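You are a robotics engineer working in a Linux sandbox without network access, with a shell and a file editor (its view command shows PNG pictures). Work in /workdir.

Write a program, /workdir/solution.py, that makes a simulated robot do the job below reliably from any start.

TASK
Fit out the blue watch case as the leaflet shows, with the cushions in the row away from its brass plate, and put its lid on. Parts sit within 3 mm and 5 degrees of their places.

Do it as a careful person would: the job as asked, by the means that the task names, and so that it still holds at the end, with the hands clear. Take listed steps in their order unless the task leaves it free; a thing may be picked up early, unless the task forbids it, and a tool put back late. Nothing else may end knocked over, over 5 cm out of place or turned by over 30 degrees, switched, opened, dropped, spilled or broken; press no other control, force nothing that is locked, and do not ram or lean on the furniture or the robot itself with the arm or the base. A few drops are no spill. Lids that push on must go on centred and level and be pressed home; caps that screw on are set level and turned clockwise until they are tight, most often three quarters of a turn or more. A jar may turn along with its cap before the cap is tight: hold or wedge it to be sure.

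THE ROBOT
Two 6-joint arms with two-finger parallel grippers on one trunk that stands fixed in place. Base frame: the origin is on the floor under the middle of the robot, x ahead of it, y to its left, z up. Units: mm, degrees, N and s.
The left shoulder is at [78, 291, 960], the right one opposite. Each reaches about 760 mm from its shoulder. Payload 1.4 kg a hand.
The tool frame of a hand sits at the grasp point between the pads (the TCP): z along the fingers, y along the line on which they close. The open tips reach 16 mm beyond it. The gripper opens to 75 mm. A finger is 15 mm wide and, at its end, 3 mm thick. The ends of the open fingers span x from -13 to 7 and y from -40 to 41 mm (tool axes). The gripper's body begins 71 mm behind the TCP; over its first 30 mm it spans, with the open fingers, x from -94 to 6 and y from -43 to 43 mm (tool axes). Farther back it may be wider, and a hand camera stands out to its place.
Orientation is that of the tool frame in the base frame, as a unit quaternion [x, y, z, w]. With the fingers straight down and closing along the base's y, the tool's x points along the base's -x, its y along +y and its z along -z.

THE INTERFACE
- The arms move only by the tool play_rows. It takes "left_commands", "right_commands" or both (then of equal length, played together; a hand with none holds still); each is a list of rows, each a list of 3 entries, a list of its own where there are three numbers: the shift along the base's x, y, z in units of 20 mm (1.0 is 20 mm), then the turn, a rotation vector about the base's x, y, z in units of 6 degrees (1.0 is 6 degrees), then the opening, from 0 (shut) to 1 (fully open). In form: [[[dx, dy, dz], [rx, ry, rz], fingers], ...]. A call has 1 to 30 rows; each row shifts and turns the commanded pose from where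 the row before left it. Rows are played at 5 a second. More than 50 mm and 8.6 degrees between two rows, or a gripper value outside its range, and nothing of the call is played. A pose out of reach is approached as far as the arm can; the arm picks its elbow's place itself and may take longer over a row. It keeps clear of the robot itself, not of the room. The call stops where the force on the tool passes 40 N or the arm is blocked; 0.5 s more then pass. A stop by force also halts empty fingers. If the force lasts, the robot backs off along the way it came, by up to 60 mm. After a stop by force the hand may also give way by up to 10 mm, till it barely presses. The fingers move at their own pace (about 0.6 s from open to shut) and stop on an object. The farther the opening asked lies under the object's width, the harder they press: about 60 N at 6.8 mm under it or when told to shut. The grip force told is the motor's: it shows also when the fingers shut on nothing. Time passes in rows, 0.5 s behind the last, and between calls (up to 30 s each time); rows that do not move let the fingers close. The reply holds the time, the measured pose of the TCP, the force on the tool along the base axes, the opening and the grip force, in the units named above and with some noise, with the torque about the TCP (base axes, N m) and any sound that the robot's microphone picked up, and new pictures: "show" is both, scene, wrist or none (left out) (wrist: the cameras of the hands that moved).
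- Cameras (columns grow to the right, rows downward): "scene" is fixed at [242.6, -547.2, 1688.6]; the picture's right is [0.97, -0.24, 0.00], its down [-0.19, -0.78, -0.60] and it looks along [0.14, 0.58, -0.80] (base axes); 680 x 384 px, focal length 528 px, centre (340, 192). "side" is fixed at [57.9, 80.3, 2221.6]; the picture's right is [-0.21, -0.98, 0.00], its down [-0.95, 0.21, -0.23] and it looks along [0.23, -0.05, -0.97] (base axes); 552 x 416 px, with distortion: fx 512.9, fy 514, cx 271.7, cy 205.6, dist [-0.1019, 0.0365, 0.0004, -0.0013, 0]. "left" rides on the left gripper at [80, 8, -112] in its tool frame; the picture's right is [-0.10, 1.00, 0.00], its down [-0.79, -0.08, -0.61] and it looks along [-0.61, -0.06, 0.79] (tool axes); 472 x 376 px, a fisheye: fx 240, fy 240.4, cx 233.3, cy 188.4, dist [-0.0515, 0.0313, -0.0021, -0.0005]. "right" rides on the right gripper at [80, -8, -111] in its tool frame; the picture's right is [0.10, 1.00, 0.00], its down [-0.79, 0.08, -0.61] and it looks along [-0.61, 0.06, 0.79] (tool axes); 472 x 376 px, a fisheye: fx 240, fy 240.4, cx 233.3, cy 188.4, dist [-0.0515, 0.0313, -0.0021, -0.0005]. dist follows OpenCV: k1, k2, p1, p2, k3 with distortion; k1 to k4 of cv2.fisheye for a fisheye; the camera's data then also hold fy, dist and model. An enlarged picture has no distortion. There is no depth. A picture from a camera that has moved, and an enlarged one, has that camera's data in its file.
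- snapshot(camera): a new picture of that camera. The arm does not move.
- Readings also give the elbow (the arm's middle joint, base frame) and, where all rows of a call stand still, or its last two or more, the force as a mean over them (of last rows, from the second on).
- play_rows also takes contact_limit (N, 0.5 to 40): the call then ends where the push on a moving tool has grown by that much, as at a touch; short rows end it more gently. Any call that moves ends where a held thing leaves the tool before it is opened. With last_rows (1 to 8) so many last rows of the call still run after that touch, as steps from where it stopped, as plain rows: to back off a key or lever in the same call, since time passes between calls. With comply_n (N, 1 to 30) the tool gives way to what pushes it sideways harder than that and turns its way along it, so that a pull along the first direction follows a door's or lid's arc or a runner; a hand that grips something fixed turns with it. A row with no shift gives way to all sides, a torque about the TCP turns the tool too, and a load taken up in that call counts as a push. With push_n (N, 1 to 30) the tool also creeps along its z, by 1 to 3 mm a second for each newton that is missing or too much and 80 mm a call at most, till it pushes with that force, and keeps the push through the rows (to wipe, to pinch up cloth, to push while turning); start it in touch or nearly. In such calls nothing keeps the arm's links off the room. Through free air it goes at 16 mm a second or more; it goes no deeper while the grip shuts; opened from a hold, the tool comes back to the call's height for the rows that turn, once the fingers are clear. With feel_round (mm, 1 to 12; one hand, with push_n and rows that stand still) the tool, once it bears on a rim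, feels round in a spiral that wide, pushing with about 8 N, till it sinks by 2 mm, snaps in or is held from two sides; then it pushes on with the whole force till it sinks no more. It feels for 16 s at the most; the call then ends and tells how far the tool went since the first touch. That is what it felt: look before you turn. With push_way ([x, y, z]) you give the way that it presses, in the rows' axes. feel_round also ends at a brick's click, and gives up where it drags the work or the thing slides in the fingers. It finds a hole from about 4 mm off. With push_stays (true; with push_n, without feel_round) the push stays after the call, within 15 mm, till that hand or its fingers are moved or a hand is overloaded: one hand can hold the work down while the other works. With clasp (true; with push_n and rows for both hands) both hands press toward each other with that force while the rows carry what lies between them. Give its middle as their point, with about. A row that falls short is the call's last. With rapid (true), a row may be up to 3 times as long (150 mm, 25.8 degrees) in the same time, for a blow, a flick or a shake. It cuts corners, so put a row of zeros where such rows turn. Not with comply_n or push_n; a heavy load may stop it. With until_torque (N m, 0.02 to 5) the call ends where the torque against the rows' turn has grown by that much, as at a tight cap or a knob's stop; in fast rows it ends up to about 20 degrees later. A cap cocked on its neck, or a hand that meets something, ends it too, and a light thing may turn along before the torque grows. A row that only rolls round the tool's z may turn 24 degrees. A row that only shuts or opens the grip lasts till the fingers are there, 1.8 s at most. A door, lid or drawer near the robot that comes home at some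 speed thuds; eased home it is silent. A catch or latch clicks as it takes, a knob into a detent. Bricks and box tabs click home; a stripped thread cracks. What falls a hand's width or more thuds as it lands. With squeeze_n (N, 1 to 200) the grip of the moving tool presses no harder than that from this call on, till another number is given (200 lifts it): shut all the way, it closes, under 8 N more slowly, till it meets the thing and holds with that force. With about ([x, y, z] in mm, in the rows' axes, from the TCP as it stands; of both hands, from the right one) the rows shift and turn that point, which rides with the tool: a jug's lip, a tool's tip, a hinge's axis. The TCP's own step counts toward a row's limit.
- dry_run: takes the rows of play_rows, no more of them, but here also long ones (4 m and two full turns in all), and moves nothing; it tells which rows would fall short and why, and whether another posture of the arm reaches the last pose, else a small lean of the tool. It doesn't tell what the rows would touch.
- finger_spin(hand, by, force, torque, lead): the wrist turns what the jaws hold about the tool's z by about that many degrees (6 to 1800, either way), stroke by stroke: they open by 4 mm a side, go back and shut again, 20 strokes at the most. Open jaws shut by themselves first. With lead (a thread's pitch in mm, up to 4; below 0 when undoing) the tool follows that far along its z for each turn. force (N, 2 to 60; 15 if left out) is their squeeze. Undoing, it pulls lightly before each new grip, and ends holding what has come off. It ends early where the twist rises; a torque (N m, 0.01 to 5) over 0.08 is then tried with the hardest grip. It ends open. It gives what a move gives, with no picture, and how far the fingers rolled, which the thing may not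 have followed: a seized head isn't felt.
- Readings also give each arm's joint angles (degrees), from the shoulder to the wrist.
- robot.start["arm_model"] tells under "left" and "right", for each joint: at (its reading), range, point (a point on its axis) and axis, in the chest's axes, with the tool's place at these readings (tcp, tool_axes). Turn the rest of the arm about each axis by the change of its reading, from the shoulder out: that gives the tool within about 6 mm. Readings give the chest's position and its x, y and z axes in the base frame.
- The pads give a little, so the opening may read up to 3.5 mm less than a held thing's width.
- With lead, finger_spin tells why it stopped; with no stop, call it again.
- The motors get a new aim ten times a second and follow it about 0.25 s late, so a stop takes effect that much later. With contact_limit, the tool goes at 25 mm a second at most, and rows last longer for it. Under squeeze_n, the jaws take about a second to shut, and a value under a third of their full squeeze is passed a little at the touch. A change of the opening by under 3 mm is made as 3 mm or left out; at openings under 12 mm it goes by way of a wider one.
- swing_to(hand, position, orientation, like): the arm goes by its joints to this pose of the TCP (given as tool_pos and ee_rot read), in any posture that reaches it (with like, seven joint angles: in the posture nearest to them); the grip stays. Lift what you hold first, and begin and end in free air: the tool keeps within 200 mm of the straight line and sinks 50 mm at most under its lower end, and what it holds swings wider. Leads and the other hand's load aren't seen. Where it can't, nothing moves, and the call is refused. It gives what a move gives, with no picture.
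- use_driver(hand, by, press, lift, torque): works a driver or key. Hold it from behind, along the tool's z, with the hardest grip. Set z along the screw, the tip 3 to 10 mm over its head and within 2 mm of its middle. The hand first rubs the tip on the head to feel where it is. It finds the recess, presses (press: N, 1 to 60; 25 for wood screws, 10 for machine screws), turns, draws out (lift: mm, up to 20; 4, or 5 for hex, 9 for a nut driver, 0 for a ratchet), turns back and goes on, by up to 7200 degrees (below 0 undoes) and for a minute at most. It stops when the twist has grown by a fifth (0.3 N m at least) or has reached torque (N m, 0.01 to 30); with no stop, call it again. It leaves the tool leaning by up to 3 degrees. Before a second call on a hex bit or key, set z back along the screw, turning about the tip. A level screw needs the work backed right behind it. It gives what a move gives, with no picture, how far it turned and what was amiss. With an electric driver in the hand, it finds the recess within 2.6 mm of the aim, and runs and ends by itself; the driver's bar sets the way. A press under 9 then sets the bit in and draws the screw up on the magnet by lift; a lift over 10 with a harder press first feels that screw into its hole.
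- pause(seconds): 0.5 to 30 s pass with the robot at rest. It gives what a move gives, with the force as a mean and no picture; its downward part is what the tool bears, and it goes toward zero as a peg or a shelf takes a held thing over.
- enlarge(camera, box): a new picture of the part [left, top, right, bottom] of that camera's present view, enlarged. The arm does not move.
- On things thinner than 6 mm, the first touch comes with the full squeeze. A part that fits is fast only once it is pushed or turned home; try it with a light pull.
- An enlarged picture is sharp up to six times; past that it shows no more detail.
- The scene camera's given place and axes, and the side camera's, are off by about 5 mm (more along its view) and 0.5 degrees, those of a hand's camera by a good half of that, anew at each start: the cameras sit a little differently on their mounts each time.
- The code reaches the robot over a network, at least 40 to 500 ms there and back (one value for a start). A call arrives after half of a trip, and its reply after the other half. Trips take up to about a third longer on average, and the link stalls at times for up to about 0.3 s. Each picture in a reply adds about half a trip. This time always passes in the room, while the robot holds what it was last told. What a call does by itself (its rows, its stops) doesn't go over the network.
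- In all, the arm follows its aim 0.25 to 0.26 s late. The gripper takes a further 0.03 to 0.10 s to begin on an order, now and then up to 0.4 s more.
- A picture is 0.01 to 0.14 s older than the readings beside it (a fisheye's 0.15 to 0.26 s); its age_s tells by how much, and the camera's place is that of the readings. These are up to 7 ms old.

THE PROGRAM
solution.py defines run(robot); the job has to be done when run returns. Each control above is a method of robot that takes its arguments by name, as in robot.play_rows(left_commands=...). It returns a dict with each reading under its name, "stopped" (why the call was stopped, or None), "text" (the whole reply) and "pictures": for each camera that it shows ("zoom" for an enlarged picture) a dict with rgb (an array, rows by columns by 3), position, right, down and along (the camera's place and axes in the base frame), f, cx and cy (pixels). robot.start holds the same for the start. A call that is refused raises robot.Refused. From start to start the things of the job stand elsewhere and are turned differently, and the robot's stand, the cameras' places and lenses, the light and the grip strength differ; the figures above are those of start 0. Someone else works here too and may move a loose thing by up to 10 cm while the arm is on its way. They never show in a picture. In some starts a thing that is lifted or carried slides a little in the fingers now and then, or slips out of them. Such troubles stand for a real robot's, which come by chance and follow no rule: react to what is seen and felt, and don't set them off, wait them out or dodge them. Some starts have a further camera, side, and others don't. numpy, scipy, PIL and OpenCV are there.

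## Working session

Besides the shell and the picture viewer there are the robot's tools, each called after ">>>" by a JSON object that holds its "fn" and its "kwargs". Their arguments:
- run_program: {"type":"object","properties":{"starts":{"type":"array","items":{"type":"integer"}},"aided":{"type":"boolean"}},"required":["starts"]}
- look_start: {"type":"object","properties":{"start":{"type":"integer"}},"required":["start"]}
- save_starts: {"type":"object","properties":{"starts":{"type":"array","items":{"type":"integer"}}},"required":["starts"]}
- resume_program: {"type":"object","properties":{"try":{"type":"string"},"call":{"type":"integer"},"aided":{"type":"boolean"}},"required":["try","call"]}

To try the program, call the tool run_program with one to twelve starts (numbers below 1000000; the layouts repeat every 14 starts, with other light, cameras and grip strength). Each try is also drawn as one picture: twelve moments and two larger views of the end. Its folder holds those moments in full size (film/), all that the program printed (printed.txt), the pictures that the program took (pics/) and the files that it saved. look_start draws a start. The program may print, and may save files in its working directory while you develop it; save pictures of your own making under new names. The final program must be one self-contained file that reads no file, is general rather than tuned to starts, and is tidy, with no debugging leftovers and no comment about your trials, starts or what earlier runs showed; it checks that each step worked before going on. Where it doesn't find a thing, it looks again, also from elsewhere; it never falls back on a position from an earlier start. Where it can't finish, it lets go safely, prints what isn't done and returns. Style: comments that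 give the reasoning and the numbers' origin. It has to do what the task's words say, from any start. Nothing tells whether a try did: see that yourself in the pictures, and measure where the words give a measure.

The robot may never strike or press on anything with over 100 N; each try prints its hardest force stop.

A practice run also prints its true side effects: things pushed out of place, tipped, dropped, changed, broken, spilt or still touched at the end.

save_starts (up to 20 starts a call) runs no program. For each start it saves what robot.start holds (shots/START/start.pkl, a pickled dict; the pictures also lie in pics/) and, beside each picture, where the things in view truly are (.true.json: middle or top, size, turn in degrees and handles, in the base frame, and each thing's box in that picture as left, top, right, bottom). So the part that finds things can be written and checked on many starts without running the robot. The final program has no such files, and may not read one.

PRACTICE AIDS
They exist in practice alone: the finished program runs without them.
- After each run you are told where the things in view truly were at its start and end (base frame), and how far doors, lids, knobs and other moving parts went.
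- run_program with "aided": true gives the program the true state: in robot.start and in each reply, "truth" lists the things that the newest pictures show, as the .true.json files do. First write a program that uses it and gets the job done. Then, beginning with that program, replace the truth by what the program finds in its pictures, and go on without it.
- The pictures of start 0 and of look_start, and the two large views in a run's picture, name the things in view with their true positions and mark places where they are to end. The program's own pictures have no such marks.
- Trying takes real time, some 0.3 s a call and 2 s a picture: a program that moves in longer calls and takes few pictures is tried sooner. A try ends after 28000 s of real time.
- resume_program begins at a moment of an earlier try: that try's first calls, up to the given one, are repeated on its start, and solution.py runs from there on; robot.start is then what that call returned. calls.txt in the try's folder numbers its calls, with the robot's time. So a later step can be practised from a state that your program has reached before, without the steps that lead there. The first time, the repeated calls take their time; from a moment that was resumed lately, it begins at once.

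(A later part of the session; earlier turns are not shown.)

>>> {"fn": "run_program", "kwargs": {"starts": [4]}}

```text
start 4: the program ran to its end; ended at 3 s after 10 calls; force stops 0; side effects: none; picture: runs/002_start4/film.png
truly, at the start (base frame, mm): watch case middle [521.0, 208.0, 758.0], turned -101.0 degrees; long divider middle [367.0, 223.0, 762.0], turned -96.0 degrees; short divider middle [335.0, 226.0, 762.0], turned -96.0 degrees; short divider middle [303.0, 230.0, 762.0], turned -96.0 degrees; short divider middle [272.0, 233.0, 762.0], turned -96.0 degrees; watch cushion middle [472.0, -166.0, 761.0], turned 14.0 degrees; watch cushion middle [308.0, -23.0, 761.0], turned 1.0 degrees; watch cushion middle [580.0, -147.0, 761.0], turned -15.0 degrees; watch cushion middle [702.0, -46.0, 761.0], turned 158.0 degrees; ring roll middle [295.0, 68.0, 760.0], turned -151.0 degrees; ring roll middle [565.0, 13.0, 760.0], turned 92.0 degrees; ring roll middle [578.0, -59.0, 760.0], turned -11.0 degrees; cufflink pad middle [431.0, 17.0, 760.0], turned -13.0 degrees; stud coffer middle [432.0, -73.0, 761.0], turned -74.0 degrees; case lid middle [450.0, 498.0, 767.0], turned 151.0 degrees; divider holder middle [319.0, 228.0, 749.0], turned -96.0 degrees
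truly, at the end (base frame, mm): watch case middle [521.0, 208.0, 758.0], turned -101.0 degrees; long divider middle [367.0, 223.0, 762.0], turned -96.0 degrees; short divider middle [335.0, 226.0, 762.0], turned -96.0 degrees; short divider middle [303.0, 230.0, 762.0], turned -96.0 degrees; short divider middle [272.0, 233.0, 762.0], turned -96.0 degrees; watch cushion middle [472.0, -166.0, 761.0], turned 14.0 degrees; watch cushion middle [308.0, -23.0, 761.0], turned 1.0 degrees; watch cushion middle [580.0, -147.0, 761.0], turned -15.0 degrees; watch cushion middle [702.0, -46.0, 761.0], turned 158.0 degrees; ring roll middle [295.0, 68.0, 760.0], turned -151.0 degrees; ring roll middle [565.0, 13.0, 760.0], turned 92.0 degrees; ring roll middle [578.0, -59.0, 760.0], turned -11.0 degrees; cufflink pad middle [431.0, 17.0, 760.0], turned -13.0 degrees; stud coffer middle [432.0, -73.0, 761.0], turned -74.0 degrees; case lid middle [450.0, 498.0, 767.0], turned 151.0 degrees; divider holder middle [319.0, 228.0, 749.0], turned -96.0 degrees
has an f, cx and cy of its own
leaf {'position': array([ -23.9, -299.5, 1717. ]), 'right': array([ 0.7403, -0.6723,  0.    ]), 'down': array([-0.5384, -0.593 , -0.5987]), 'along': array([ 0.4025,  0.4432, -0.801 ]), 'f': 2250.7, 'cx': -108.0, 'cy': 605.9, 'age_s': 0.078, 'rgb': (384, 680, 3)}
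4.27 times; it has an f, cx and cy of its own
leaf {'position': array([ -23.9, -299.5, 1717. ]), 'right': array([ 0.7403, -0.6723,  0.    ]), 'down': array([-0.5384, -0.593 , -0.5987]), 'along': array([ 0.4025,  0.4432, -0.801 ]), 'f': 2250.7, 'cx': -278.7, 'cy': 477.9, 'age_s': 0.064, 'rgb': (384, 680, 3)}
4.27 times; it has an f, cx and cy of its own
leaf {'position': array([ -23.9, -299.5, 1717. ]), 'right': array([ 0.7403, -0.6723,  0.    ]), 'down': array([-0.5384, -0.593 , -0.5987]), 'along': array([ 0.4025,  0.4432, -0.801 ]), 'f': 2250.7, 'cx': 190.7, 'cy': 520.5, 'age_s': 0.096, 'rgb': (384, 680, 3)}
4.27 times; it has an f, cx and cy of its own
leaf {'position': array([ -23.9, -299.5, 1717. ]), 'right': array([ 0.7403, -0.6723,  0.    ]), 'down': array([-0.5384, -0.593 , -0.5987]), 'along': array([ 0.4025,  0.4432, -0.801 ]), 'f': 2250.7, 'cx': -22.7, 'cy': 413.9, 'age_s': 0.071, 'rgb': (384, 680, 3)}
4.27 times; it has an f, cx and cy of its own
case {'position': array([ -23.9, -299.5, 1717. ]), 'right': array([ 0.7403, -0.6723,  0.    ]), 'down': array([-0.5384, -0.593 , -0.5987]), 'along': array([ 0.4025,  0.4432, -0.801 ]), 'f': 1841.5, 'cx': 252.7, 'cy': 216.4, 'age_s': 0.103, 'rgb': (384, 680, 3)}
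3.49 times; it has an f, cx and cy of its own
holder {'position': array([ -23.9, -299.5, 1717. ]), 'right': array([ 0.7403, -0.6723,  0.    ]), 'down': array([-0.5384, -0.593 , -0.5987]), 'along': array([ 0.4025,  0.4432, -0.801 ]), 'f': 1841.5, 'cx': 497.1, 'cy': 76.8, 'age_s': 0.089, 'rgb': (384, 680, 3)}
3.49 times; it has an f, cx and cy of its own
parts {'position': array([ -23.9, -299.5, 1717. ]), 'right': array([ 0.7403, -0.6723,  0.    ]), 'down': array([-0.5384, -0.593 , -0.5987]), 'along': array([ 0.4025,  0.4432, -0.801 ]), 'f': 2025.7, 'cx': 71.2, 'cy': -107.5, 'age_s': 0.111, 'rgb': (384, 680, 3)}
3.84 times; it has an f, cx and cy of its own
parts {'position': array([ 520.3,   71.7, 1898.8]), 'right': array([-0.1416,  0.9899,  0.    ]), 'down': array([ 0.9785,  0.14  , -0.1512]), 'along': array([-0.1497, -0.0214, -0.9885]), 'f': 1626.2, 'cx': 303.7, 'cy': 440.4, 'age_s': 0.086, 'rgb': (417, 552, 3)}
4.13 times; it has an f, cx and cy of its own
```

>>> {"fn": "look_start", "kwargs": {"start": 4}}

```text
t: 0.0
left_tool_pos: [301.6, 254.6, 1027.4]
left_ee_rot: [0.0, 1.0, 0.004, -0.004]
left_ft_force: [-1.1, -0.5, 0.8]
left_torque: [-0.01, 0.02, 0.0]
left_finger_gap: 74.9
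left_gripper_force: 0.1
left_joint angles: [9.2, 5.0, 0.0, 88.7, 86.9, 90.3, 9.3]
left_elbow: [101.9, 293.0, 1223.1]
right_tool_pos: [297.6, -399.4, 984.4]
right_ee_rot: [0.001, 1.0, -0.007, -0.005]
right_ft_force: [0.7, 0.6, -0.3]
right_torque: [0.0, -0.01, -0.03]
right_finger_gap: 74.9
right_gripper_force: 0.0
right_joint angles: [-18.9, 6.0, 0.0, 97.3, 76.9, 90.9, -18.8]
right_elbow: [105.0, -315.1, 1223.0]
chest position: [0.0, 0.3, 960.1]
chest axes: [[1.0, -0.0002, 0.0], [0.0002, 1.0, 0.0], [0.0, 0.0, 1.0]]
pictures: runs/003_start4/pics/000_scene.png, runs/003_start4/pics/000_right.png, runs/003_start4/pics/000_left.png, runs/003_start4/pics/000_side.png
```

```bash
cd /workdir; ls -R runs/002_start4 runs/003_start4; cat runs/002_start4/calls.txt
```

```text
runs/002_start4:
calls.txt
film
film.png
pics
printed.txt
solution.py

runs/002_start4/film:
00_0s.png
01_0s.png
02_0s.png
03_0s.png
04_0s.png
05_0s.png
06_3s.png
07_3s.png
08_3s.png
09_3s.png
10_3s.png
11_3s.png

runs/002_start4/pics:
000_left.json
000_left.png
000_right.json
000_right.png
000_scene.json
000_scene.png
000_side.json
000_side.png
001_zoom.json
001_zoom.png
002_zoom.json
002_zoom.png
003_zoom.json
003_zoom.png
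004_zoom.json
004_zoom.png
005_zoom.json
005_zoom.png
006_zoom.json
006_zoom.png
007_zoom.json
007_zoom.png
008_zoom.json
008_zoom.png
009_zoom.json
009_zoom.png
010_zoom.json
010_zoom.png

runs/003_start4:
pics

runs/003_start4/pics:
000_left.json
000_left.png
000_right.json
000_right.png
000_scene.json
000_scene.png
000_side.json
000_side.png
1 0.1 s enlarge
2 0.4 s enlarge
3 0.8 s enlarge
4 1.1 s enlarge
5 1.4 s enlarge
6 1.7 s enlarge
7 2.0 s enlarge
8 2.3 s enlarge
9 2.6 s enlarge
10 2.9 s enlarge
```

View /workdir/runs/002_start4/film.png

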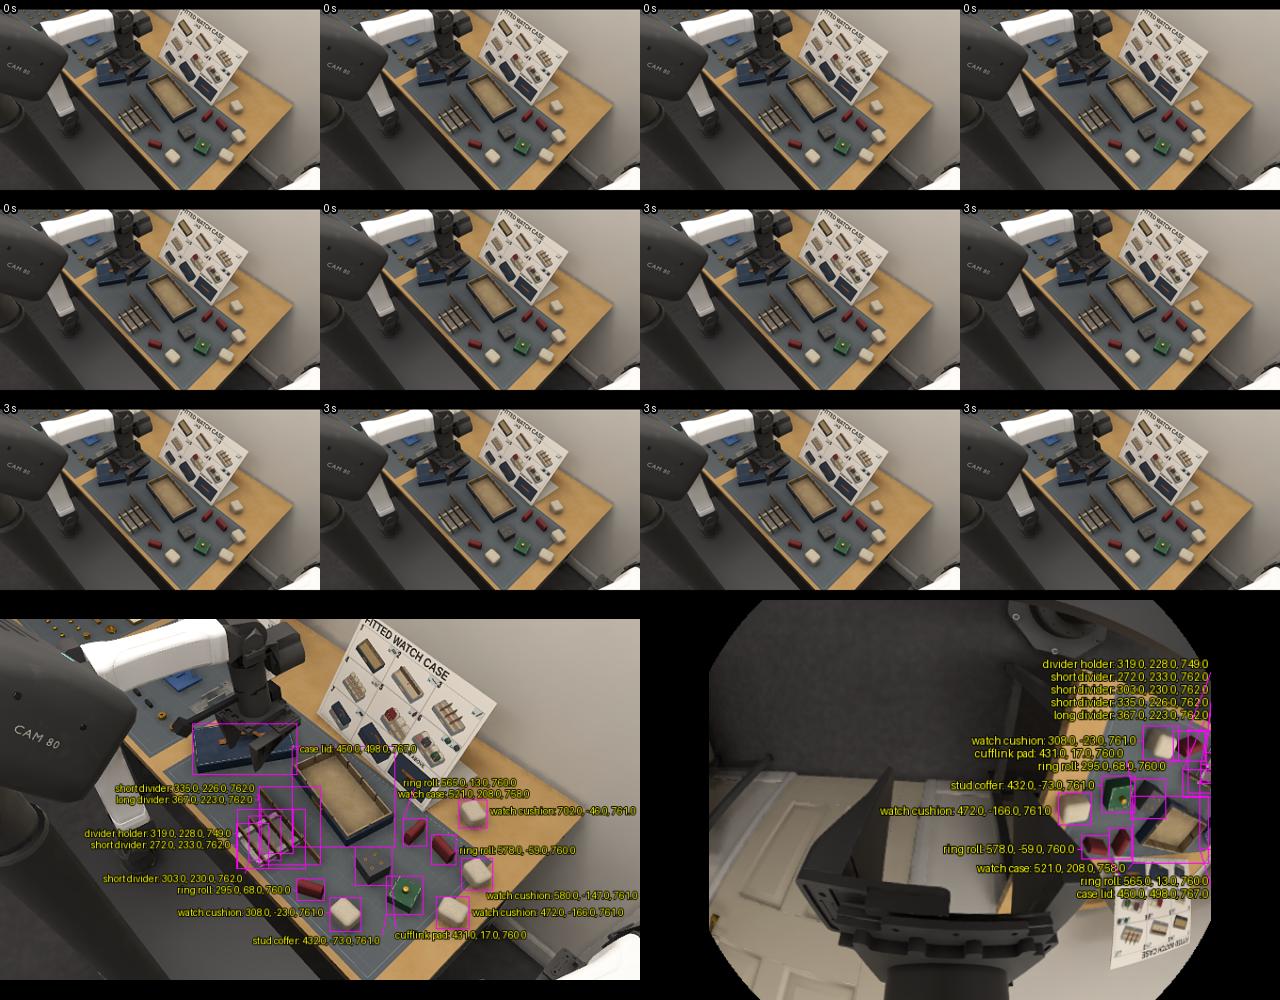

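```bash
cd /workdir; cat > ut.py <<'E'
import numpy as np, cv2
def mont(ims, cols):
    h=max(i.shape[0] for i in ims); w=max(i.shape[1] for i in ims)
    rows=(len(ims)+cols-1)//cols
    M=np.zeros((rows*h,cols*w,3),np.uint8)
    for k,i in enumerate(ims):
        if i.ndim==2: i=cv2.cvtColor(i,cv2.COLOR_GRAY2BGR)
        M[(k//cols)*h:(k//cols)*h+i.shape[0],(k%cols)*w:(k%cols)*w+i.shape[1]]=i
    return M
if __name__=='__main__':
    import sys
    out,cols,scale=sys.argv[1],int(sys.argv[2]),float(sys.argv[3])
    ims=[]
    for f in sys.argv[4:]:
        im=cv2.resize(cv2.imread(f),None,fx=scale,fy=scale,interpolation=cv2.INTER_CUBIC if scale>1 else cv2.INTER_AREA)
        cv2.putText(im,f.split('/')[-1][:-4],(3,14),0,0.5,(0,255,255),1)
        ims.append(im)
    cv2.imwrite(out,mont(ims,cols))
E
python3 ut.py v/a.png 2 1 runs/002_start4/pics/00[1-6]_zoom.png; python3 ut.py v/b.png 2 1 runs/002_start4/pics/00[7-9]_zoom.png runs/002_start4/pics/010_zoom.png
```

```text
(no output)
```

View /workdir/v/a.png

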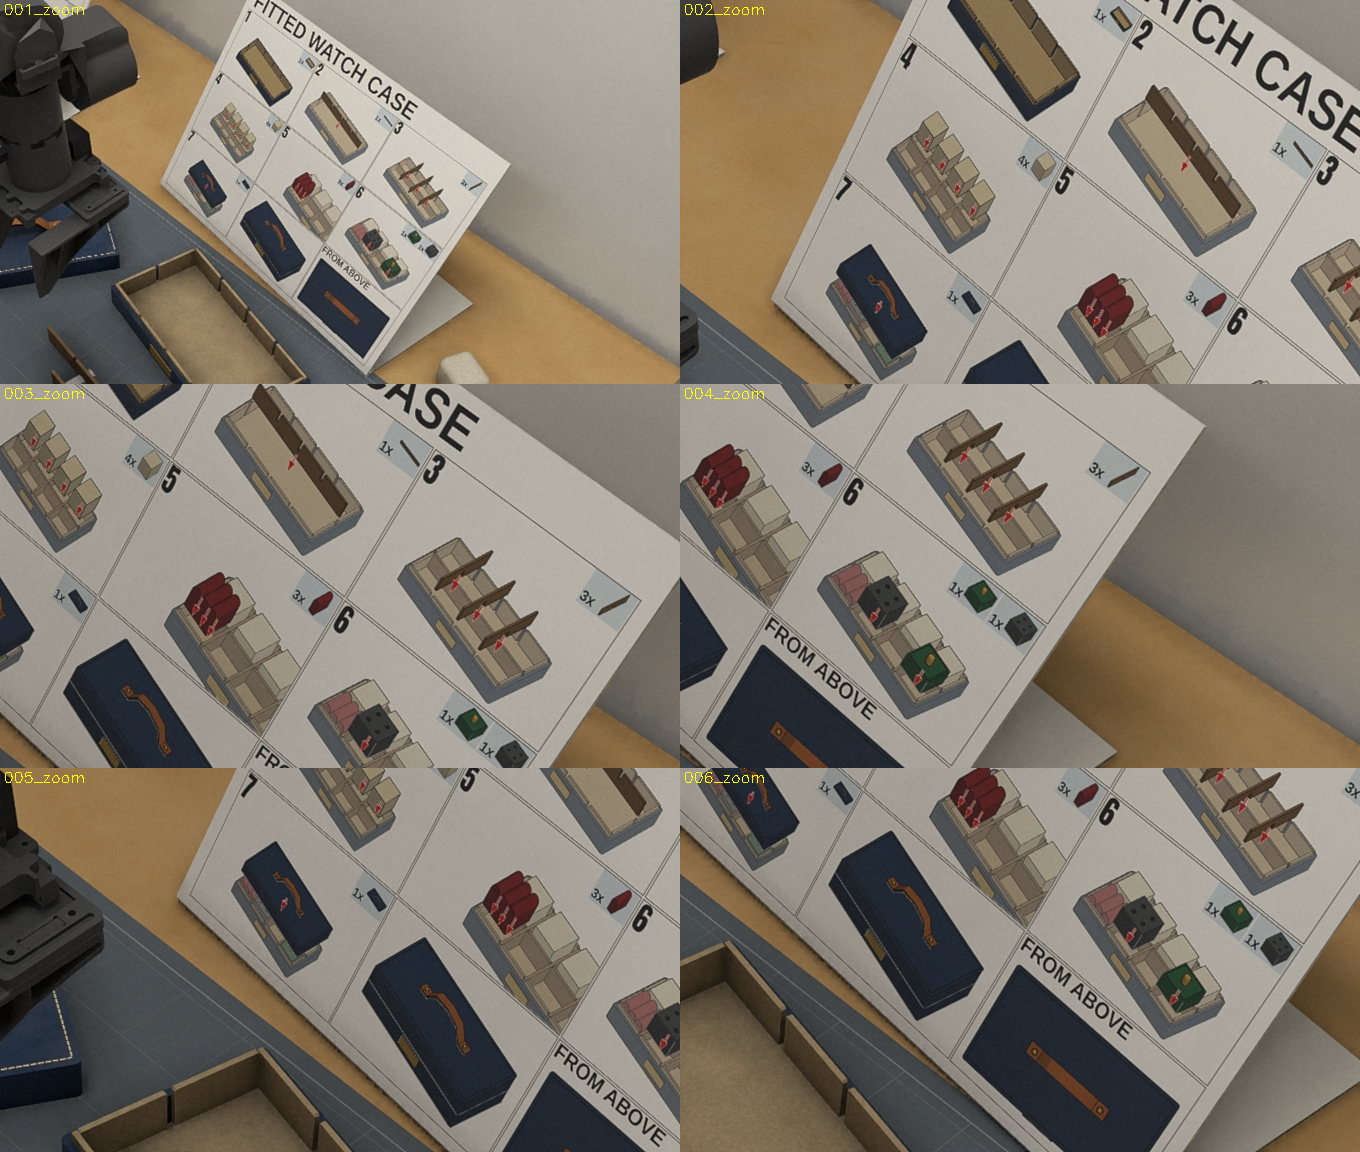

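View /workdir/v/b.png

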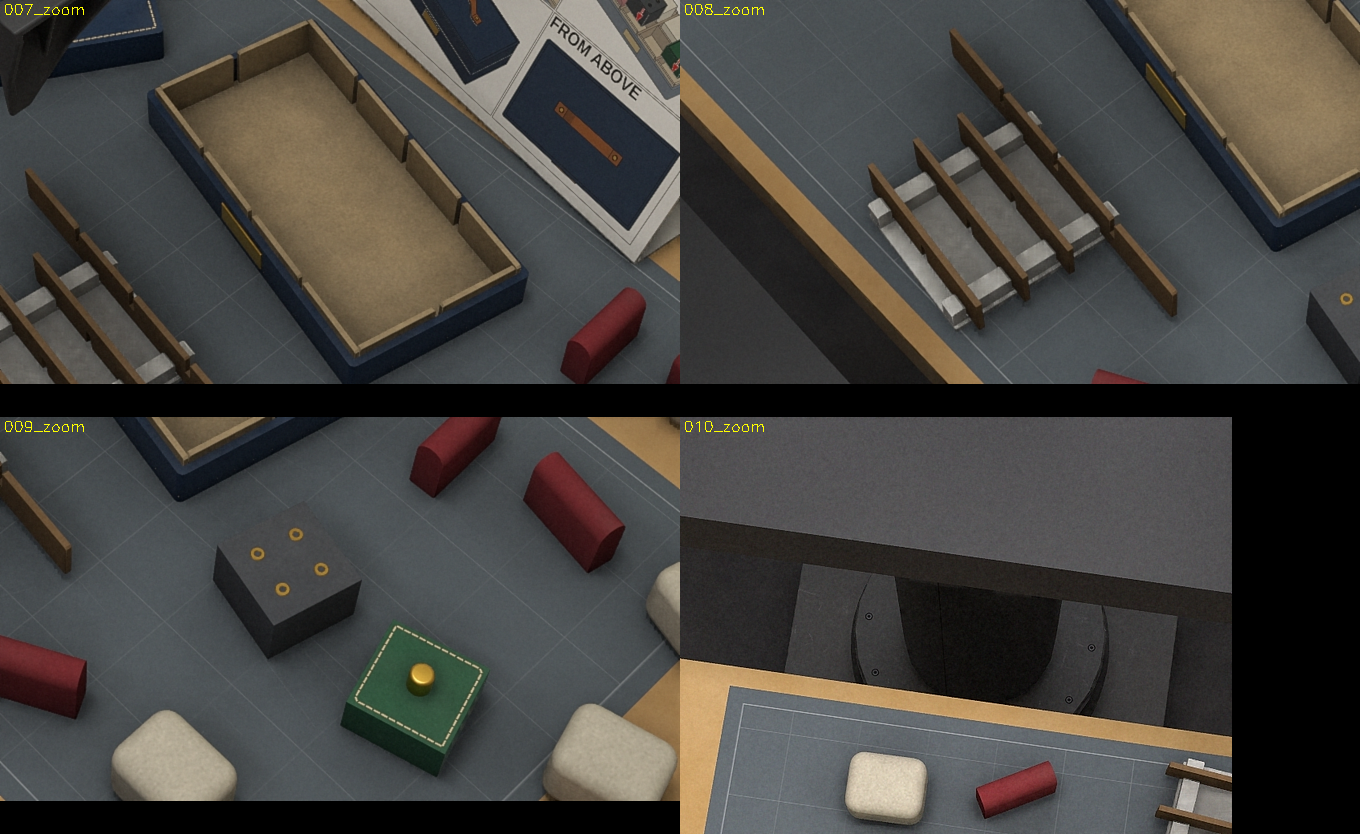

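```bash
cd /workdir; cat > solution.py <<'E'
import numpy as np, cv2
def proj(p, X):
    d = np.asarray(X,float)-p['position']
    return np.array([p['cx']+p['f']*(d@p['right'])/(d@p['along']), p['cy']+p['f']*(d@p['down'])/(d@p['along'])])
def run(robot):
    T = {t['name']:t for t in robot.start['truth']} if isinstance(robot.start['truth'],list) else None
    print(robot.start['truth'])
    p = robot.start['pictures']['scene']
    c = np.array(T['watch case']['centre']); a=np.radians(T['watch case']['yaw'])
    ex=np.array([np.cos(a),np.sin(a),0]); ey=np.array([-np.sin(a),np.cos(a),0])
    def z(X, w=56):
        u,v = proj(p,X)
        h=w*384/680
        try: robot.enlarge(camera='scene', box=[int(max(0,u-w)),int(max(0,v-h)),int(min(680,u+w)),int(min(384,v+h))])
        except robot.Refused as e: print(e)
    z(c+ey*190+[0,0,110],170)
    for s in (-100,0,100):
        z(c+ey*170+ex*s+[0,0,100])
    for s in (-80,80):
        z(c+ex*s)
    h = np.array(T['long divider']['centre'])
    z(h-ey*40); z(h+ex*60)
    z(np.array(T['case lid']['centre']),80)
E
```

```text
(no output)
```

>>> {"fn": "run_program", "kwargs": {"starts": [0,9,11,5], "aided": true}}

```text
start 0: the program ran to its end; ended at 3 s after 9 calls; force stops 0; side effects: none; picture: runs/004_start0/film.png
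truly, at the start (base frame, mm): watch case middle [537.0, 152.0, 758.0], turned -92.0 degrees; long divider middle [389.0, 127.0, 762.0], turned -108.0 degrees; short divider middle [359.0, 137.0, 762.0], turned -108.0 degrees; short divider middle [328.0, 147.0, 762.0], turned -108.0 degrees; short divider middle [298.0, 158.0, 762.0], turned -108.0 degrees; watch cushion middle [699.0, -119.0, 761.0], turned 28.0 degrees; watch cushion middle [298.0, 22.0, 761.0], turned 45.0 degrees; watch cushion middle [530.0, -23.0, 761.0], turned -89.0 degrees; watch cushion middle [568.0, -117.0, 761.0], turned -81.0 degrees; ring roll middle [479.0, -125.0, 760.0], turned -59.0 degrees; ring roll middle [365.0, -213.0, 760.0], turned 131.0 degrees; ring roll middle [532.0, -224.0, 760.0], turned 67.0 degrees; cufflink pad middle [379.0, -123.0, 760.0], turned -129.0 degrees; stud coffer middle [292.0, -139.0, 761.0], turned -87.0 degrees; case lid middle [423.0, 452.0, 767.0], turned -151.0 degrees; divider holder middle [344.0, 142.0, 749.0], turned -108.0 degrees
truly, at the end (base frame, mm): watch case middle [537.0, 152.0, 758.0], turned -92.0 degrees; long divider middle [389.0, 127.0, 762.0], turned -108.0 degrees; short divider middle [359.0, 137.0, 762.0], turned -108.0 degrees; short divider middle [328.0, 147.0, 762.0], turned -108.0 degrees; short divider middle [298.0, 158.0, 762.0], turned -108.0 degrees; watch cushion middle [699.0, -119.0, 761.0], turned 28.0 degrees; watch cushion middle [298.0, 22.0, 761.0], turned 45.0 degrees; watch cushion middle [530.0, -23.0, 761.0], turned -89.0 degrees; watch cushion middle [568.0, -117.0, 761.0], turned -81.0 degrees; ring roll middle [479.0, -125.0, 760.0], turned -59.0 degrees; ring roll middle [365.0, -213.0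, 760.0], turned 131.0 degrees; ring roll middle [532.0, -224.0, 760.0], turned 67.0 degrees; cufflink pad middle [379.0, -123.0, 760.0], turned -129.0 degrees; stud coffer middle [292.0, -139.0, 761.0], turned -87.0 degrees; case lid middle [423.0, 452.0, 767.0], turned -151.0 degrees; divider holder middle [344.0, 142.0, 749.0], turned -108.0 degrees
[{'name': 'watch case', 'centre': [537.0, 152.0, 758.0], 'size': [253.0, 134.0, 36.0], 'yaw': -92.0, 'tilt': 0, 'foot_top_z': [740.0, 776.0]}, {'name': 'long divider', 'centre': [389.0, 127.0, 762.0], 'size': [242.0, 4.0, 28.0], 'yaw': -108.0, 'tilt': 0, 'foot_top_z': [748.0, 776.0]}, {'name': 'short divider', 'centre': [359.0, 137.0, 762.0], 'size': [122.0, 4.0, 28.0], 'yaw': -108.0, 'tilt': 0, 'foot_top_z': [748.0, 776.0]}, {'name': 'short divider', 'centre': [328.0, 147.0, 762.0], 'size': [122.0, 4.0, 28.0], 'yaw': -108.0, 'tilt': 0, 'foot_top_z': [748.0, 776.0]}, {'name': 'short divider', 'centre': [298.0, 158.0, 762.0], 'size': [122.0, 4.0, 28.0], 'yaw': -108.0, 'tilt': 0, 'foot_top_z': [748.0, 776.0]}, {'name': 'watch cushion', 'centre': [699.0, -119.0, 761.0], 'size': [44.0, 55.0, 42.0], 'yaw': 28.0, 'tilt': 0, 'foot_top_z': [740.0, 782.0]}, {'name': 'watch cushion', 'centre': [298.0, 22.0, 761.0], 'size': [44.0, 55.0, 42.0], 'yaw': 45.0, 'tilt': 0, 'foot_top_z': [740.0, 782.0]}, {'name': 'watch cushion', 'centre': [530.0, -23.0, 761.0], 'size': [44.0, 55.0, 42.0], 'yaw': -89.0, 'tilt': 0, 'foot_top_z': [740.0, 782.0]}, {'name': 'watch cushion', 'centre': [568.0, -117.0, 761.0], 'size': [44.0, 55.0, 42.0], 'yaw': -81.0, 'tilt': 0, 'foot_top_z': [740.0, 782.0]}, {'name': 'ring roll', 'centre': [479.0, -125.0, 760.0], 'size': [18.0, 55.0, 41.0], 'yaw': -59.0, 'tilt': 0, 'foot_top_z': [740.0, 781.0]}, {'name': 'ring roll',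 'centre': [365.0, -213.0, 760.0], 'size': [18.0, 55.0, 41.0], 'yaw': 131.0, 'tilt': 0, 'foot_top_z': [740.0, 781.0]}, {'name': 'ring roll', 'centre': [532.0, -224.0, 760.0], 'size': [18.0, 55.0, 41.0], 'yaw': 67.0, 'tilt': 0, 'foot_top_z': [740.0, 781.0]}, {'name': 'cufflink pad', 'centre': [379.0, -123.0, 760.0], 'size': [55.0, 55.0, 40.0], 'yaw': -129.0, 'tilt': 0, 'foot_top_z': [740.0, 780.0]}, {'name': 'stud coffer', 'centre': [292.0, -139.0, 761.0], 'size': [55.0, 55.0, 43.0], 'yaw': -87.0, 'tilt': 0, 'foot_top_z': [740.0, 783.0]}, {'name': 'case lid', 'centre': [423.0, 452.0, 767.0], 'size': [253.0, 133.0, 55.0], 'yaw': -151.0, 'tilt': 0, 'foot_top_z': [740.0, 795.0]}, {'name': 'divider holder', 'centre': [344.0, 142.0, 749.0], 'size': [100.0, 120.0, 18.0], 'yaw': -108.0, 'tilt': 0, 'foot_top_z': [740.0, 758.0]}]

start 9: the program ran to its end; ended at 2 s after 9 calls; force stops 0; side effects: none; picture: runs/004_start9/film.png
truly, at the start (base frame, mm): watch case middle [569.0, 21.0, 758.0], turned -94.0 degrees; long divider middle [423.0, 56.0, 762.0], turned -103.0 degrees; short divider middle [392.0, 63.0, 762.0], turned -103.0 degrees; short divider middle [361.0, 71.0, 762.0], turned -103.0 degrees; short divider middle [329.0, 78.0, 762.0], turned -103.0 degrees; watch cushion middle [479.0, -155.0, 761.0], turned -82.0 degrees; watch cushion middle [370.0, -341.0, 761.0], turned 172.0 degrees; watch cushion middle [621.0, -164.0, 761.0], turned 144.0 degrees; watch cushion middle [568.0, -253.0, 761.0], turned -85.0 degrees; ring roll middle [375.0, -182.0, 760.0], turned -78.0 degrees; ring roll middle [564.0, -346.0, 760.0], turned -30.0 degrees; ring roll middle [664.0, -342.0, 760.0], turned 129.0 degrees; cufflink pad middle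 [336.0, -96.0, 760.0], turned 18.0 degrees; stud coffer middle [370.0, -247.0, 761.0], turned -14.0 degrees; case lid middle [485.0, 311.0, 767.0], turned 21.0 degrees; divider holder middle [376.0, 67.0, 749.0], turned -103.0 degrees
truly, at the end (base frame, mm): watch case middle [569.0, 21.0, 758.0], turned -94.0 degrees; long divider middle [423.0, 56.0, 762.0], turned -103.0 degrees; short divider middle [392.0, 63.0, 762.0], turned -103.0 degrees; short divider middle [361.0, 71.0, 762.0], turned -103.0 degrees; short divider middle [329.0, 78.0, 762.0], turned -103.0 degrees; watch cushion middle [479.0, -155.0, 761.0], turned -82.0 degrees; watch cushion middle [370.0, -341.0, 761.0], turned 172.0 degrees; watch cushion middle [621.0, -164.0, 761.0], turned 144.0 degrees; watch cushion middle [568.0, -253.0, 761.0], turned -85.0 degrees; ring roll middle [375.0, -182.0, 760.0], turned -78.0 degrees; ring roll middle [564.0, -346.0, 760.0], turned -30.0 degrees; ring roll middle [664.0, -342.0, 760.0], turned 129.0 degrees; cufflink pad middle [336.0, -96.0, 760.0], turned 18.0 degrees; stud coffer middle [370.0, -247.0, 761.0], turned -14.0 degrees; case lid middle [485.0, 311.0, 767.0], turned 21.0 degrees; divider holder middle [376.0, 67.0, 749.0], turned -103.0 degrees
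[{'name': 'watch case', 'centre': [569.0, 21.0, 758.0], 'size': [253.0, 134.0, 36.0], 'yaw': -94.0, 'tilt': 0, 'foot_top_z': [740.0, 776.0]}, {'name': 'long divider', 'centre': [423.0, 56.0, 762.0], 'size': [242.0, 4.0, 28.0], 'yaw': -103.0, 'tilt': 0, 'foot_top_z': [748.0, 776.0]}, {'name': 'short divider', 'centre': [392.0, 63.0, 762.0], 'size': [122.0, 4.0, 28.0], 'yaw': -103.0, 'tilt': 0, 'foot_top_z': [748.0, 776.0]}, {'name': 'short divider', 'centre': [361.0, 71.0, 762.0], 'size': [122.0, 4.0, 28.0], 'yaw': -103.0, 'tilt': 0, 'foot_top_z': [748.0, 776.0]}, {'name': 'short divider', 'centre': [329.0, 78.0, 762.0], 'size': [122.0, 4.0, 28.0], 'yaw': -103.0, 'tilt': 0, 'foot_top_z': [748.0, 776.0]}, {'name': 'watch cushion', 'centre': [479.0, -155.0, 761.0], 'size': [44.0, 55.0, 42.0], 'yaw': -82.0, 'tilt': 0, 'foot_top_z': [740.0, 782.0]}, {'name': 'watch cushion', 'centre': [370.0, -341.0, 761.0], 'size': [44.0, 55.0, 42.0], 'yaw': 172.0, 'tilt': 0, 'foot_top_z': [740.0, 782.0]}, {'name': 'watch cushion', 'centre': [621.0, -164.0, 761.0], 'size': [44.0, 55.0, 42.0], 'yaw': 144.0, 'tilt': 0, 'foot_top_z': [740.0, 782.0]}, {'name': 'watch cushion', 'centre': [568.0, -253.0, 761.0], 'size': [44.0, 55.0, 42.0], 'yaw': -85.0, 'tilt': 0, 'foot_top_z': [740.0, 782.0]}, {'name': 'ring roll', 'centre': [375.0, -182.0, 760.0], 'size': [18.0, 55.0, 41.0], 'yaw': -78.0, 'tilt': 0, 'foot_top_z': [740.0, 781.0]}, {'name': 'ring roll', 'centre': [564.0, -346.0, 760.0], 'size': [18.0, 55.0, 41.0], 'yaw': -30.0, 'tilt': 0, 'foot_top_z': [740.0, 781.0]}, {'name': 'ring roll', 'centre': [664.0, -342.0, 760.0], 'size': [18.0, 55.0, 41.0], 'yaw': 129.0, 'tilt': 0, 'foot_top_z': [740.0, 781.0]}, {'name': 'cufflink pad', 'centre': [336.0, -96.0, 760.0], 'size': [55.0, 55.0, 40.0], 'yaw':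 18.0, 'tilt': 0, 'foot_top_z': [740.0, 780.0]}, {'name': 'stud coffer', 'centre': [370.0, -247.0, 761.0], 'size': [55.0, 55.0, 43.0], 'yaw': -14.0, 'tilt': 0, 'foot_top_z': [740.0, 783.0]}, {'name': 'case lid', 'centre': [485.0, 311.0, 767.0], 'size': [253.0, 133.0, 55.0], 'yaw': 21.0, 'tilt': 0, 'foot_top_z': [740.0, 795.0]}, {'name': 'divider holder', 'centre': [376.0, 67.0, 749.0], 'size': [100.0, 120.0, 18.0], 'yaw': -103.0, 'tilt': 0, 'foot_top_z': [740.0, 758.0]}]

start 11: the program ran to its end; ended at 2 s after 9 calls; force stops 0; side effects: none; picture: runs/004_start11/film.png
truly, at the start (base frame, mm): watch case middle [669.0, -6.0, 758.0], turned -124.0 degrees; long divider middle [591.0, 122.0, 762.0], turned -131.0 degrees; short divider middle [567.0, 143.0, 762.0], turned -131.0 degrees; short divider middle [543.0, 164.0, 762.0], turned -131.0 degrees; short divider middle [518.0, 185.0, 762.0], turned -131.0 degrees; watch cushion middle [582.0, -173.0, 761.0], turned -128.0 degrees; watch cushion middle [675.0, -351.0, 761.0], turned -26.0 degrees; watch cushion middle [482.0, -156.0, 761.0], turned -98.0 degrees; watch cushion middle [476.0, -343.0, 761.0], turned 124.0 degrees; ring roll middle [349.0, 34.0, 760.0], turned -157.0 degrees; ring roll middle [335.0, -161.0, 760.0], turned 156.0 degrees; ring roll middle [407.0, -84.0, 760.0], turned -72.0 degrees; cufflink pad middle [426.0, 65.0, 760.0], turned -96.0 degrees; stud coffer middle [299.0, -95.0, 761.0], turned 135.0 degrees; case lid middle [792.0, 222.0, 767.0], turned -41.0 degrees
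truly, at the end (base frame, mm): watch case middle [669.0, -6.0, 758.0], turned -124.0 degrees; long divider middle [591.0, 122.0, 762.0], turned -131.0 degrees; short divider middle [567.0, 143.0, 762.0], turned -131.0 degrees; short divider middle [543.0, 164.0, 762.0], turned -131.0 degrees; short divider middle [518.0, 185.0, 762.0], turned -131.0 degrees; watch cushion middle [582.0, -173.0, 761.0], turned -128.0 degrees; watch cushion middle [675.0, -351.0, 761.0], turned -26.0 degrees; watch cushion middle [482.0, -156.0, 761.0], turned -98.0 degrees; watch cushion middle [476.0, -343.0, 761.0], turned 124.0 degrees; ring roll middle [349.0, 34.0, 760.0], turned -157.0 degrees; ring roll middle [335.0, -161.0, 760.0], turned 156.0 degrees; ring roll middle [407.0, -84.0, 760.0], turned -72.0 degrees; cufflink pad middle [426.0, 65.0, 760.0], turned -96.0 degrees; stud coffer middle [299.0, -95.0, 761.0], turned 135.0 degrees; case lid middle [792.0, 222.0, 767.0], turned -41.0 degrees
[{'name': 'watch case', 'centre': [669.0, -6.0, 758.0], 'size': [253.0, 134.0, 36.0], 'yaw': -124.0, 'tilt': 0, 'foot_top_z': [740.0, 776.0]}, {'name': 'long divider', 'centre': [591.0, 122.0, 762.0], 'size': [242.0, 4.0, 28.0], 'yaw': -131.0, 'tilt': 0, 'foot_top_z': [748.0, 776.0]}, {'name': 'short divider', 'centre': [567.0, 143.0, 762.0], 'size': [122.0, 4.0, 28.0], 'yaw': -131.0, 'tilt': 0, 'foot_top_z': [748.0, 776.0]}, {'name': 'short divider', 'centre': [543.0, 164.0, 762.0], 'size': [122.0, 4.0, 28.0], 'yaw': -131.0, 'tilt': 0, 'foot_top_z': [748.0, 776.0]}, {'name': 'short divider', 'centre': [518.0, 185.0, 762.0], 'size': [122.0, 4.0, 28.0], 'yaw': -131.0, 'tilt': 0, 'foot_top_z': [748.0, 776.0]}, {'name': 'watch cushion', 'centre': [582.0, -173.0, 761.0], 'size': [44.0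, 55.0, 42.0], 'yaw': -128.0, 'tilt': 0, 'foot_top_z': [740.0, 782.0]}, {'name': 'watch cushion', 'centre': [675.0, -351.0, 761.0], 'size': [44.0, 55.0, 42.0], 'yaw': -26.0, 'tilt': 0, 'foot_top_z': [740.0, 782.0]}, {'name': 'watch cushion', 'centre': [482.0, -156.0, 761.0], 'size': [44.0, 55.0, 42.0], 'yaw': -98.0, 'tilt': 0, 'foot_top_z': [740.0, 782.0]}, {'name': 'watch cushion', 'centre': [476.0, -343.0, 761.0], 'size': [44.0, 55.0, 42.0], 'yaw': 124.0, 'tilt': 0, 'foot_top_z': [740.0, 782.0]}, {'name': 'ring roll', 'centre': [349.0, 34.0, 760.0], 'size': [18.0, 55.0, 41.0], 'yaw': -157.0, 'tilt': 0, 'foot_top_z': [740.0, 781.0]}, {'name': 'ring roll', 'centre': [335.0, -161.0, 760.0], 'size': [18.0, 55.0, 41.0], 'yaw': 156.0, 'tilt': 0, 'foot_top_z': [740.0, 781.0]}, {'name': 'ring roll', 'centre': [407.0, -84.0, 760.0], 'size': [18.0, 55.0, 41.0], 'yaw': -72.0, 'tilt': 0, 'foot_top_z': [740.0, 781.0]}, {'name': 'cufflink pad', 'centre': [426.0, 65.0, 760.0], 'size': [55.0, 55.0, 40.0], 'yaw': -96.0, 'tilt': 0, 'foot_top_z': [740.0, 780.0]}, {'name': 'stud coffer', 'centre': [299.0, -95.0, 761.0], 'size': [55.0, 55.0, 43.0], 'yaw': 135.0, 'tilt': 0, 'foot_top_z': [740.0, 783.0]}, {'name': 'case lid', 'centre': [792.0, 222.0, 767.0], 'size': [253.0, 133.0, 55.0], 'yaw': -41.0, 'tilt': 0, 'foot_top_z': [740.0, 795.0]}]

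start 5: the program ran to its end; ended at 3 s after 9 calls; force stops 0; side effects: none; picture: runs/004_start5/film.png
truly, at the start (base frame, mm): watch case middle [593.0, 111.0, 758.0], turned -90.0 degrees; long divider middle [483.0, 108.0, 762.0], turned -96.0 degrees; short divider middle [451.0, 112.0, 762.0], turned -96.0 degrees; short divider middle [419.0, 115.0, 762.0], turned -96.0 degrees; short divider middle [387.0, 118.0, 762.0], turned -96.0 degrees; watch cushion middle [546.0, -63.0, 761.0], turned -9.0 degrees; watch cushion middle [463.0, -127.0, 761.0], turned -143.0 degrees; watch cushion middle [675.0, -96.0, 761.0], turned 152.0 degrees; watch cushion middle [673.0, -191.0, 761.0], turned 176.0 degrees; ring roll middle [410.0, -247.0, 760.0], turned -41.0 degrees; ring roll middle [535.0, -138.0, 760.0], turned -13.0 degrees; ring roll middle [651.0, -269.0, 760.0], turned -65.0 degrees; cufflink pad middle [413.0, -40.0, 760.0], turned -153.0 degrees; stud coffer middle [491.0, -230.0, 761.0], turned 148.0 degrees; case lid middle [541.0, 408.0, 767.0], turned 29.0 degrees; divider holder middle [435.0, 113.0, 749.0], turned -96.0 degrees
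truly, at the end (base frame, mm): watch case middle [593.0, 111.0, 758.0], turned -90.0 degrees; long divider middle [483.0, 108.0, 762.0], turned -96.0 degrees; short divider middle [451.0, 112.0, 762.0], turned -96.0 degrees; short divider middle [419.0, 115.0, 762.0], turned -96.0 degrees; short divider middle [387.0, 118.0, 762.0], turned -96.0 degrees; watch cushion middle [546.0, -63.0, 761.0], turned -9.0 degrees; watch cushion middle [463.0, -127.0, 761.0], turned -143.0 degrees; watch cushion middle [675.0, -96.0, 761.0], turned 152.0 degrees; watch cushion middle [673.0, -191.0, 761.0], turned 176.0 degrees; ring roll middle [410.0, -247.0, 760.0], turned -41.0 degrees; ring roll middle [535.0, -138.0, 760.0], turned -13.0 degrees; ring roll middle [651.0, -269.0, 760.0], turned -65.0 degrees; cufflink pad middle [413.0, -40.0, 760.0], turned -153.0 degrees; stud coffer middle [491.0, -230.0, 761.0], turned 148.0 degrees; case lid middle [541.0, 408.0, 767.0], turned 29.0 degrees; divider holder middle [435.0, 113.0, 749.0], turned -96.0 degrees
[{'name': 'watch case', 'centre': [593.0, 111.0, 758.0], 'size': [253.0, 134.0, 36.0], 'yaw': -90.0, 'tilt': 0, 'foot_top_z': [740.0, 776.0]}, {'name': 'long divider', 'centre': [483.0, 108.0, 762.0], 'size': [242.0, 4.0, 28.0], 'yaw': -96.0, 'tilt': 0, 'foot_top_z': [748.0, 776.0]}, {'name': 'short divider', 'centre': [451.0, 112.0, 762.0], 'size': [122.0, 4.0, 28.0], 'yaw': -96.0, 'tilt': 0, 'foot_top_z': [748.0, 776.0]}, {'name': 'short divider', 'centre': [419.0, 115.0, 762.0], 'size': [122.0, 4.0, 28.0], 'yaw': -96.0, 'tilt': 0, 'foot_top_z': [748.0, 776.0]}, {'name': 'short divider', 'centre': [387.0, 118.0, 762.0], 'size': [122.0, 4.0, 28.0], 'yaw': -96.0, 'tilt': 0, 'foot_top_z': [748.0, 776.0]}, {'name': 'watch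 cushion', 'centre': [546.0, -63.0, 761.0], 'size': [44.0, 55.0, 42.0], 'yaw': -9.0, 'tilt': 0, 'foot_top_z': [740.0, 782.0]}, {'name': 'watch cushion', 'centre': [463.0, -127.0, 761.0], 'size': [44.0, 55.0, 42.0], 'yaw': -143.0, 'tilt': 0, 'foot_top_z': [740.0, 782.0]}, {'name': 'watch cushion', 'centre': [675.0, -96.0, 761.0], 'size': [44.0, 55.0, 42.0], 'yaw': 152.0, 'tilt': 0, 'foot_top_z': [740.0, 782.0]}, {'name': 'watch cushion', 'centre': [673.0, -191.0, 761.0], 'size': [44.0, 55.0, 42.0], 'yaw': 176.0, 'tilt': 0, 'foot_top_z': [740.0, 782.0]}, {'name': 'ring roll', 'centre': [410.0, -247.0, 760.0], 'size': [18.0, 55.0, 41.0], 'yaw': -41.0, 'tilt': 0, 'foot_top_z': [740.0, 781.0]}, {'name': 'ring roll', 'centre': [535.0, -138.0, 760.0], 'size': [18.0, 55.0, 41.0], 'yaw': -13.0, 'tilt': 0, 'foot_top_z': [740.0, 781.0]}, {'name': 'ring roll', 'centre': [651.0, -269.0, 760.0], 'size': [18.0, 55.0, 41.0], 'yaw': -65.0, 'tilt': 0, 'foot_top_z': [740.0, 781.0]}, {'name': 'cufflink pad', 'centre': [413.0, -40.0, 760.0], 'size': [55.0, 55.0, 40.0], 'yaw': -153.0, 'tilt': 0, 'foot_top_z': [740.0, 780.0]}, {'name': 'stud coffer', 'centre': [491.0, -230.0, 761.0], 'size': [55.0, 55.0, 43.0], 'yaw': 148.0, 'tilt': 0, 'foot_top_z': [740.0, 783.0]}, {'name': 'case lid', 'centre': [541.0, 408.0, 767.0], 'size': [253.0, 133.0, 55.0], 'yaw': 29.0, 'tilt': 0, 'foot_top_z': [740.0, 795.0]}, {'name': 'divider holder', 'centre': [435.0, 113.0, 749.0], 'size': [100.0, 120.0, 18.0], 'yaw': -96.0, 'tilt': 0, 'foot_top_z': [740.0, 758.0]}]
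```

```bash
cd /workdir; python3 ut.py v/a.png 2 1 runs/004_start{0,9,11,5}/pics/00{1,3}_zoom.png;  python3 ut.py v/b.png 2 1 runs/004_start{9,11}/pics/00{5,6,7,9}_zoom.png
```

```text
(no output)
```

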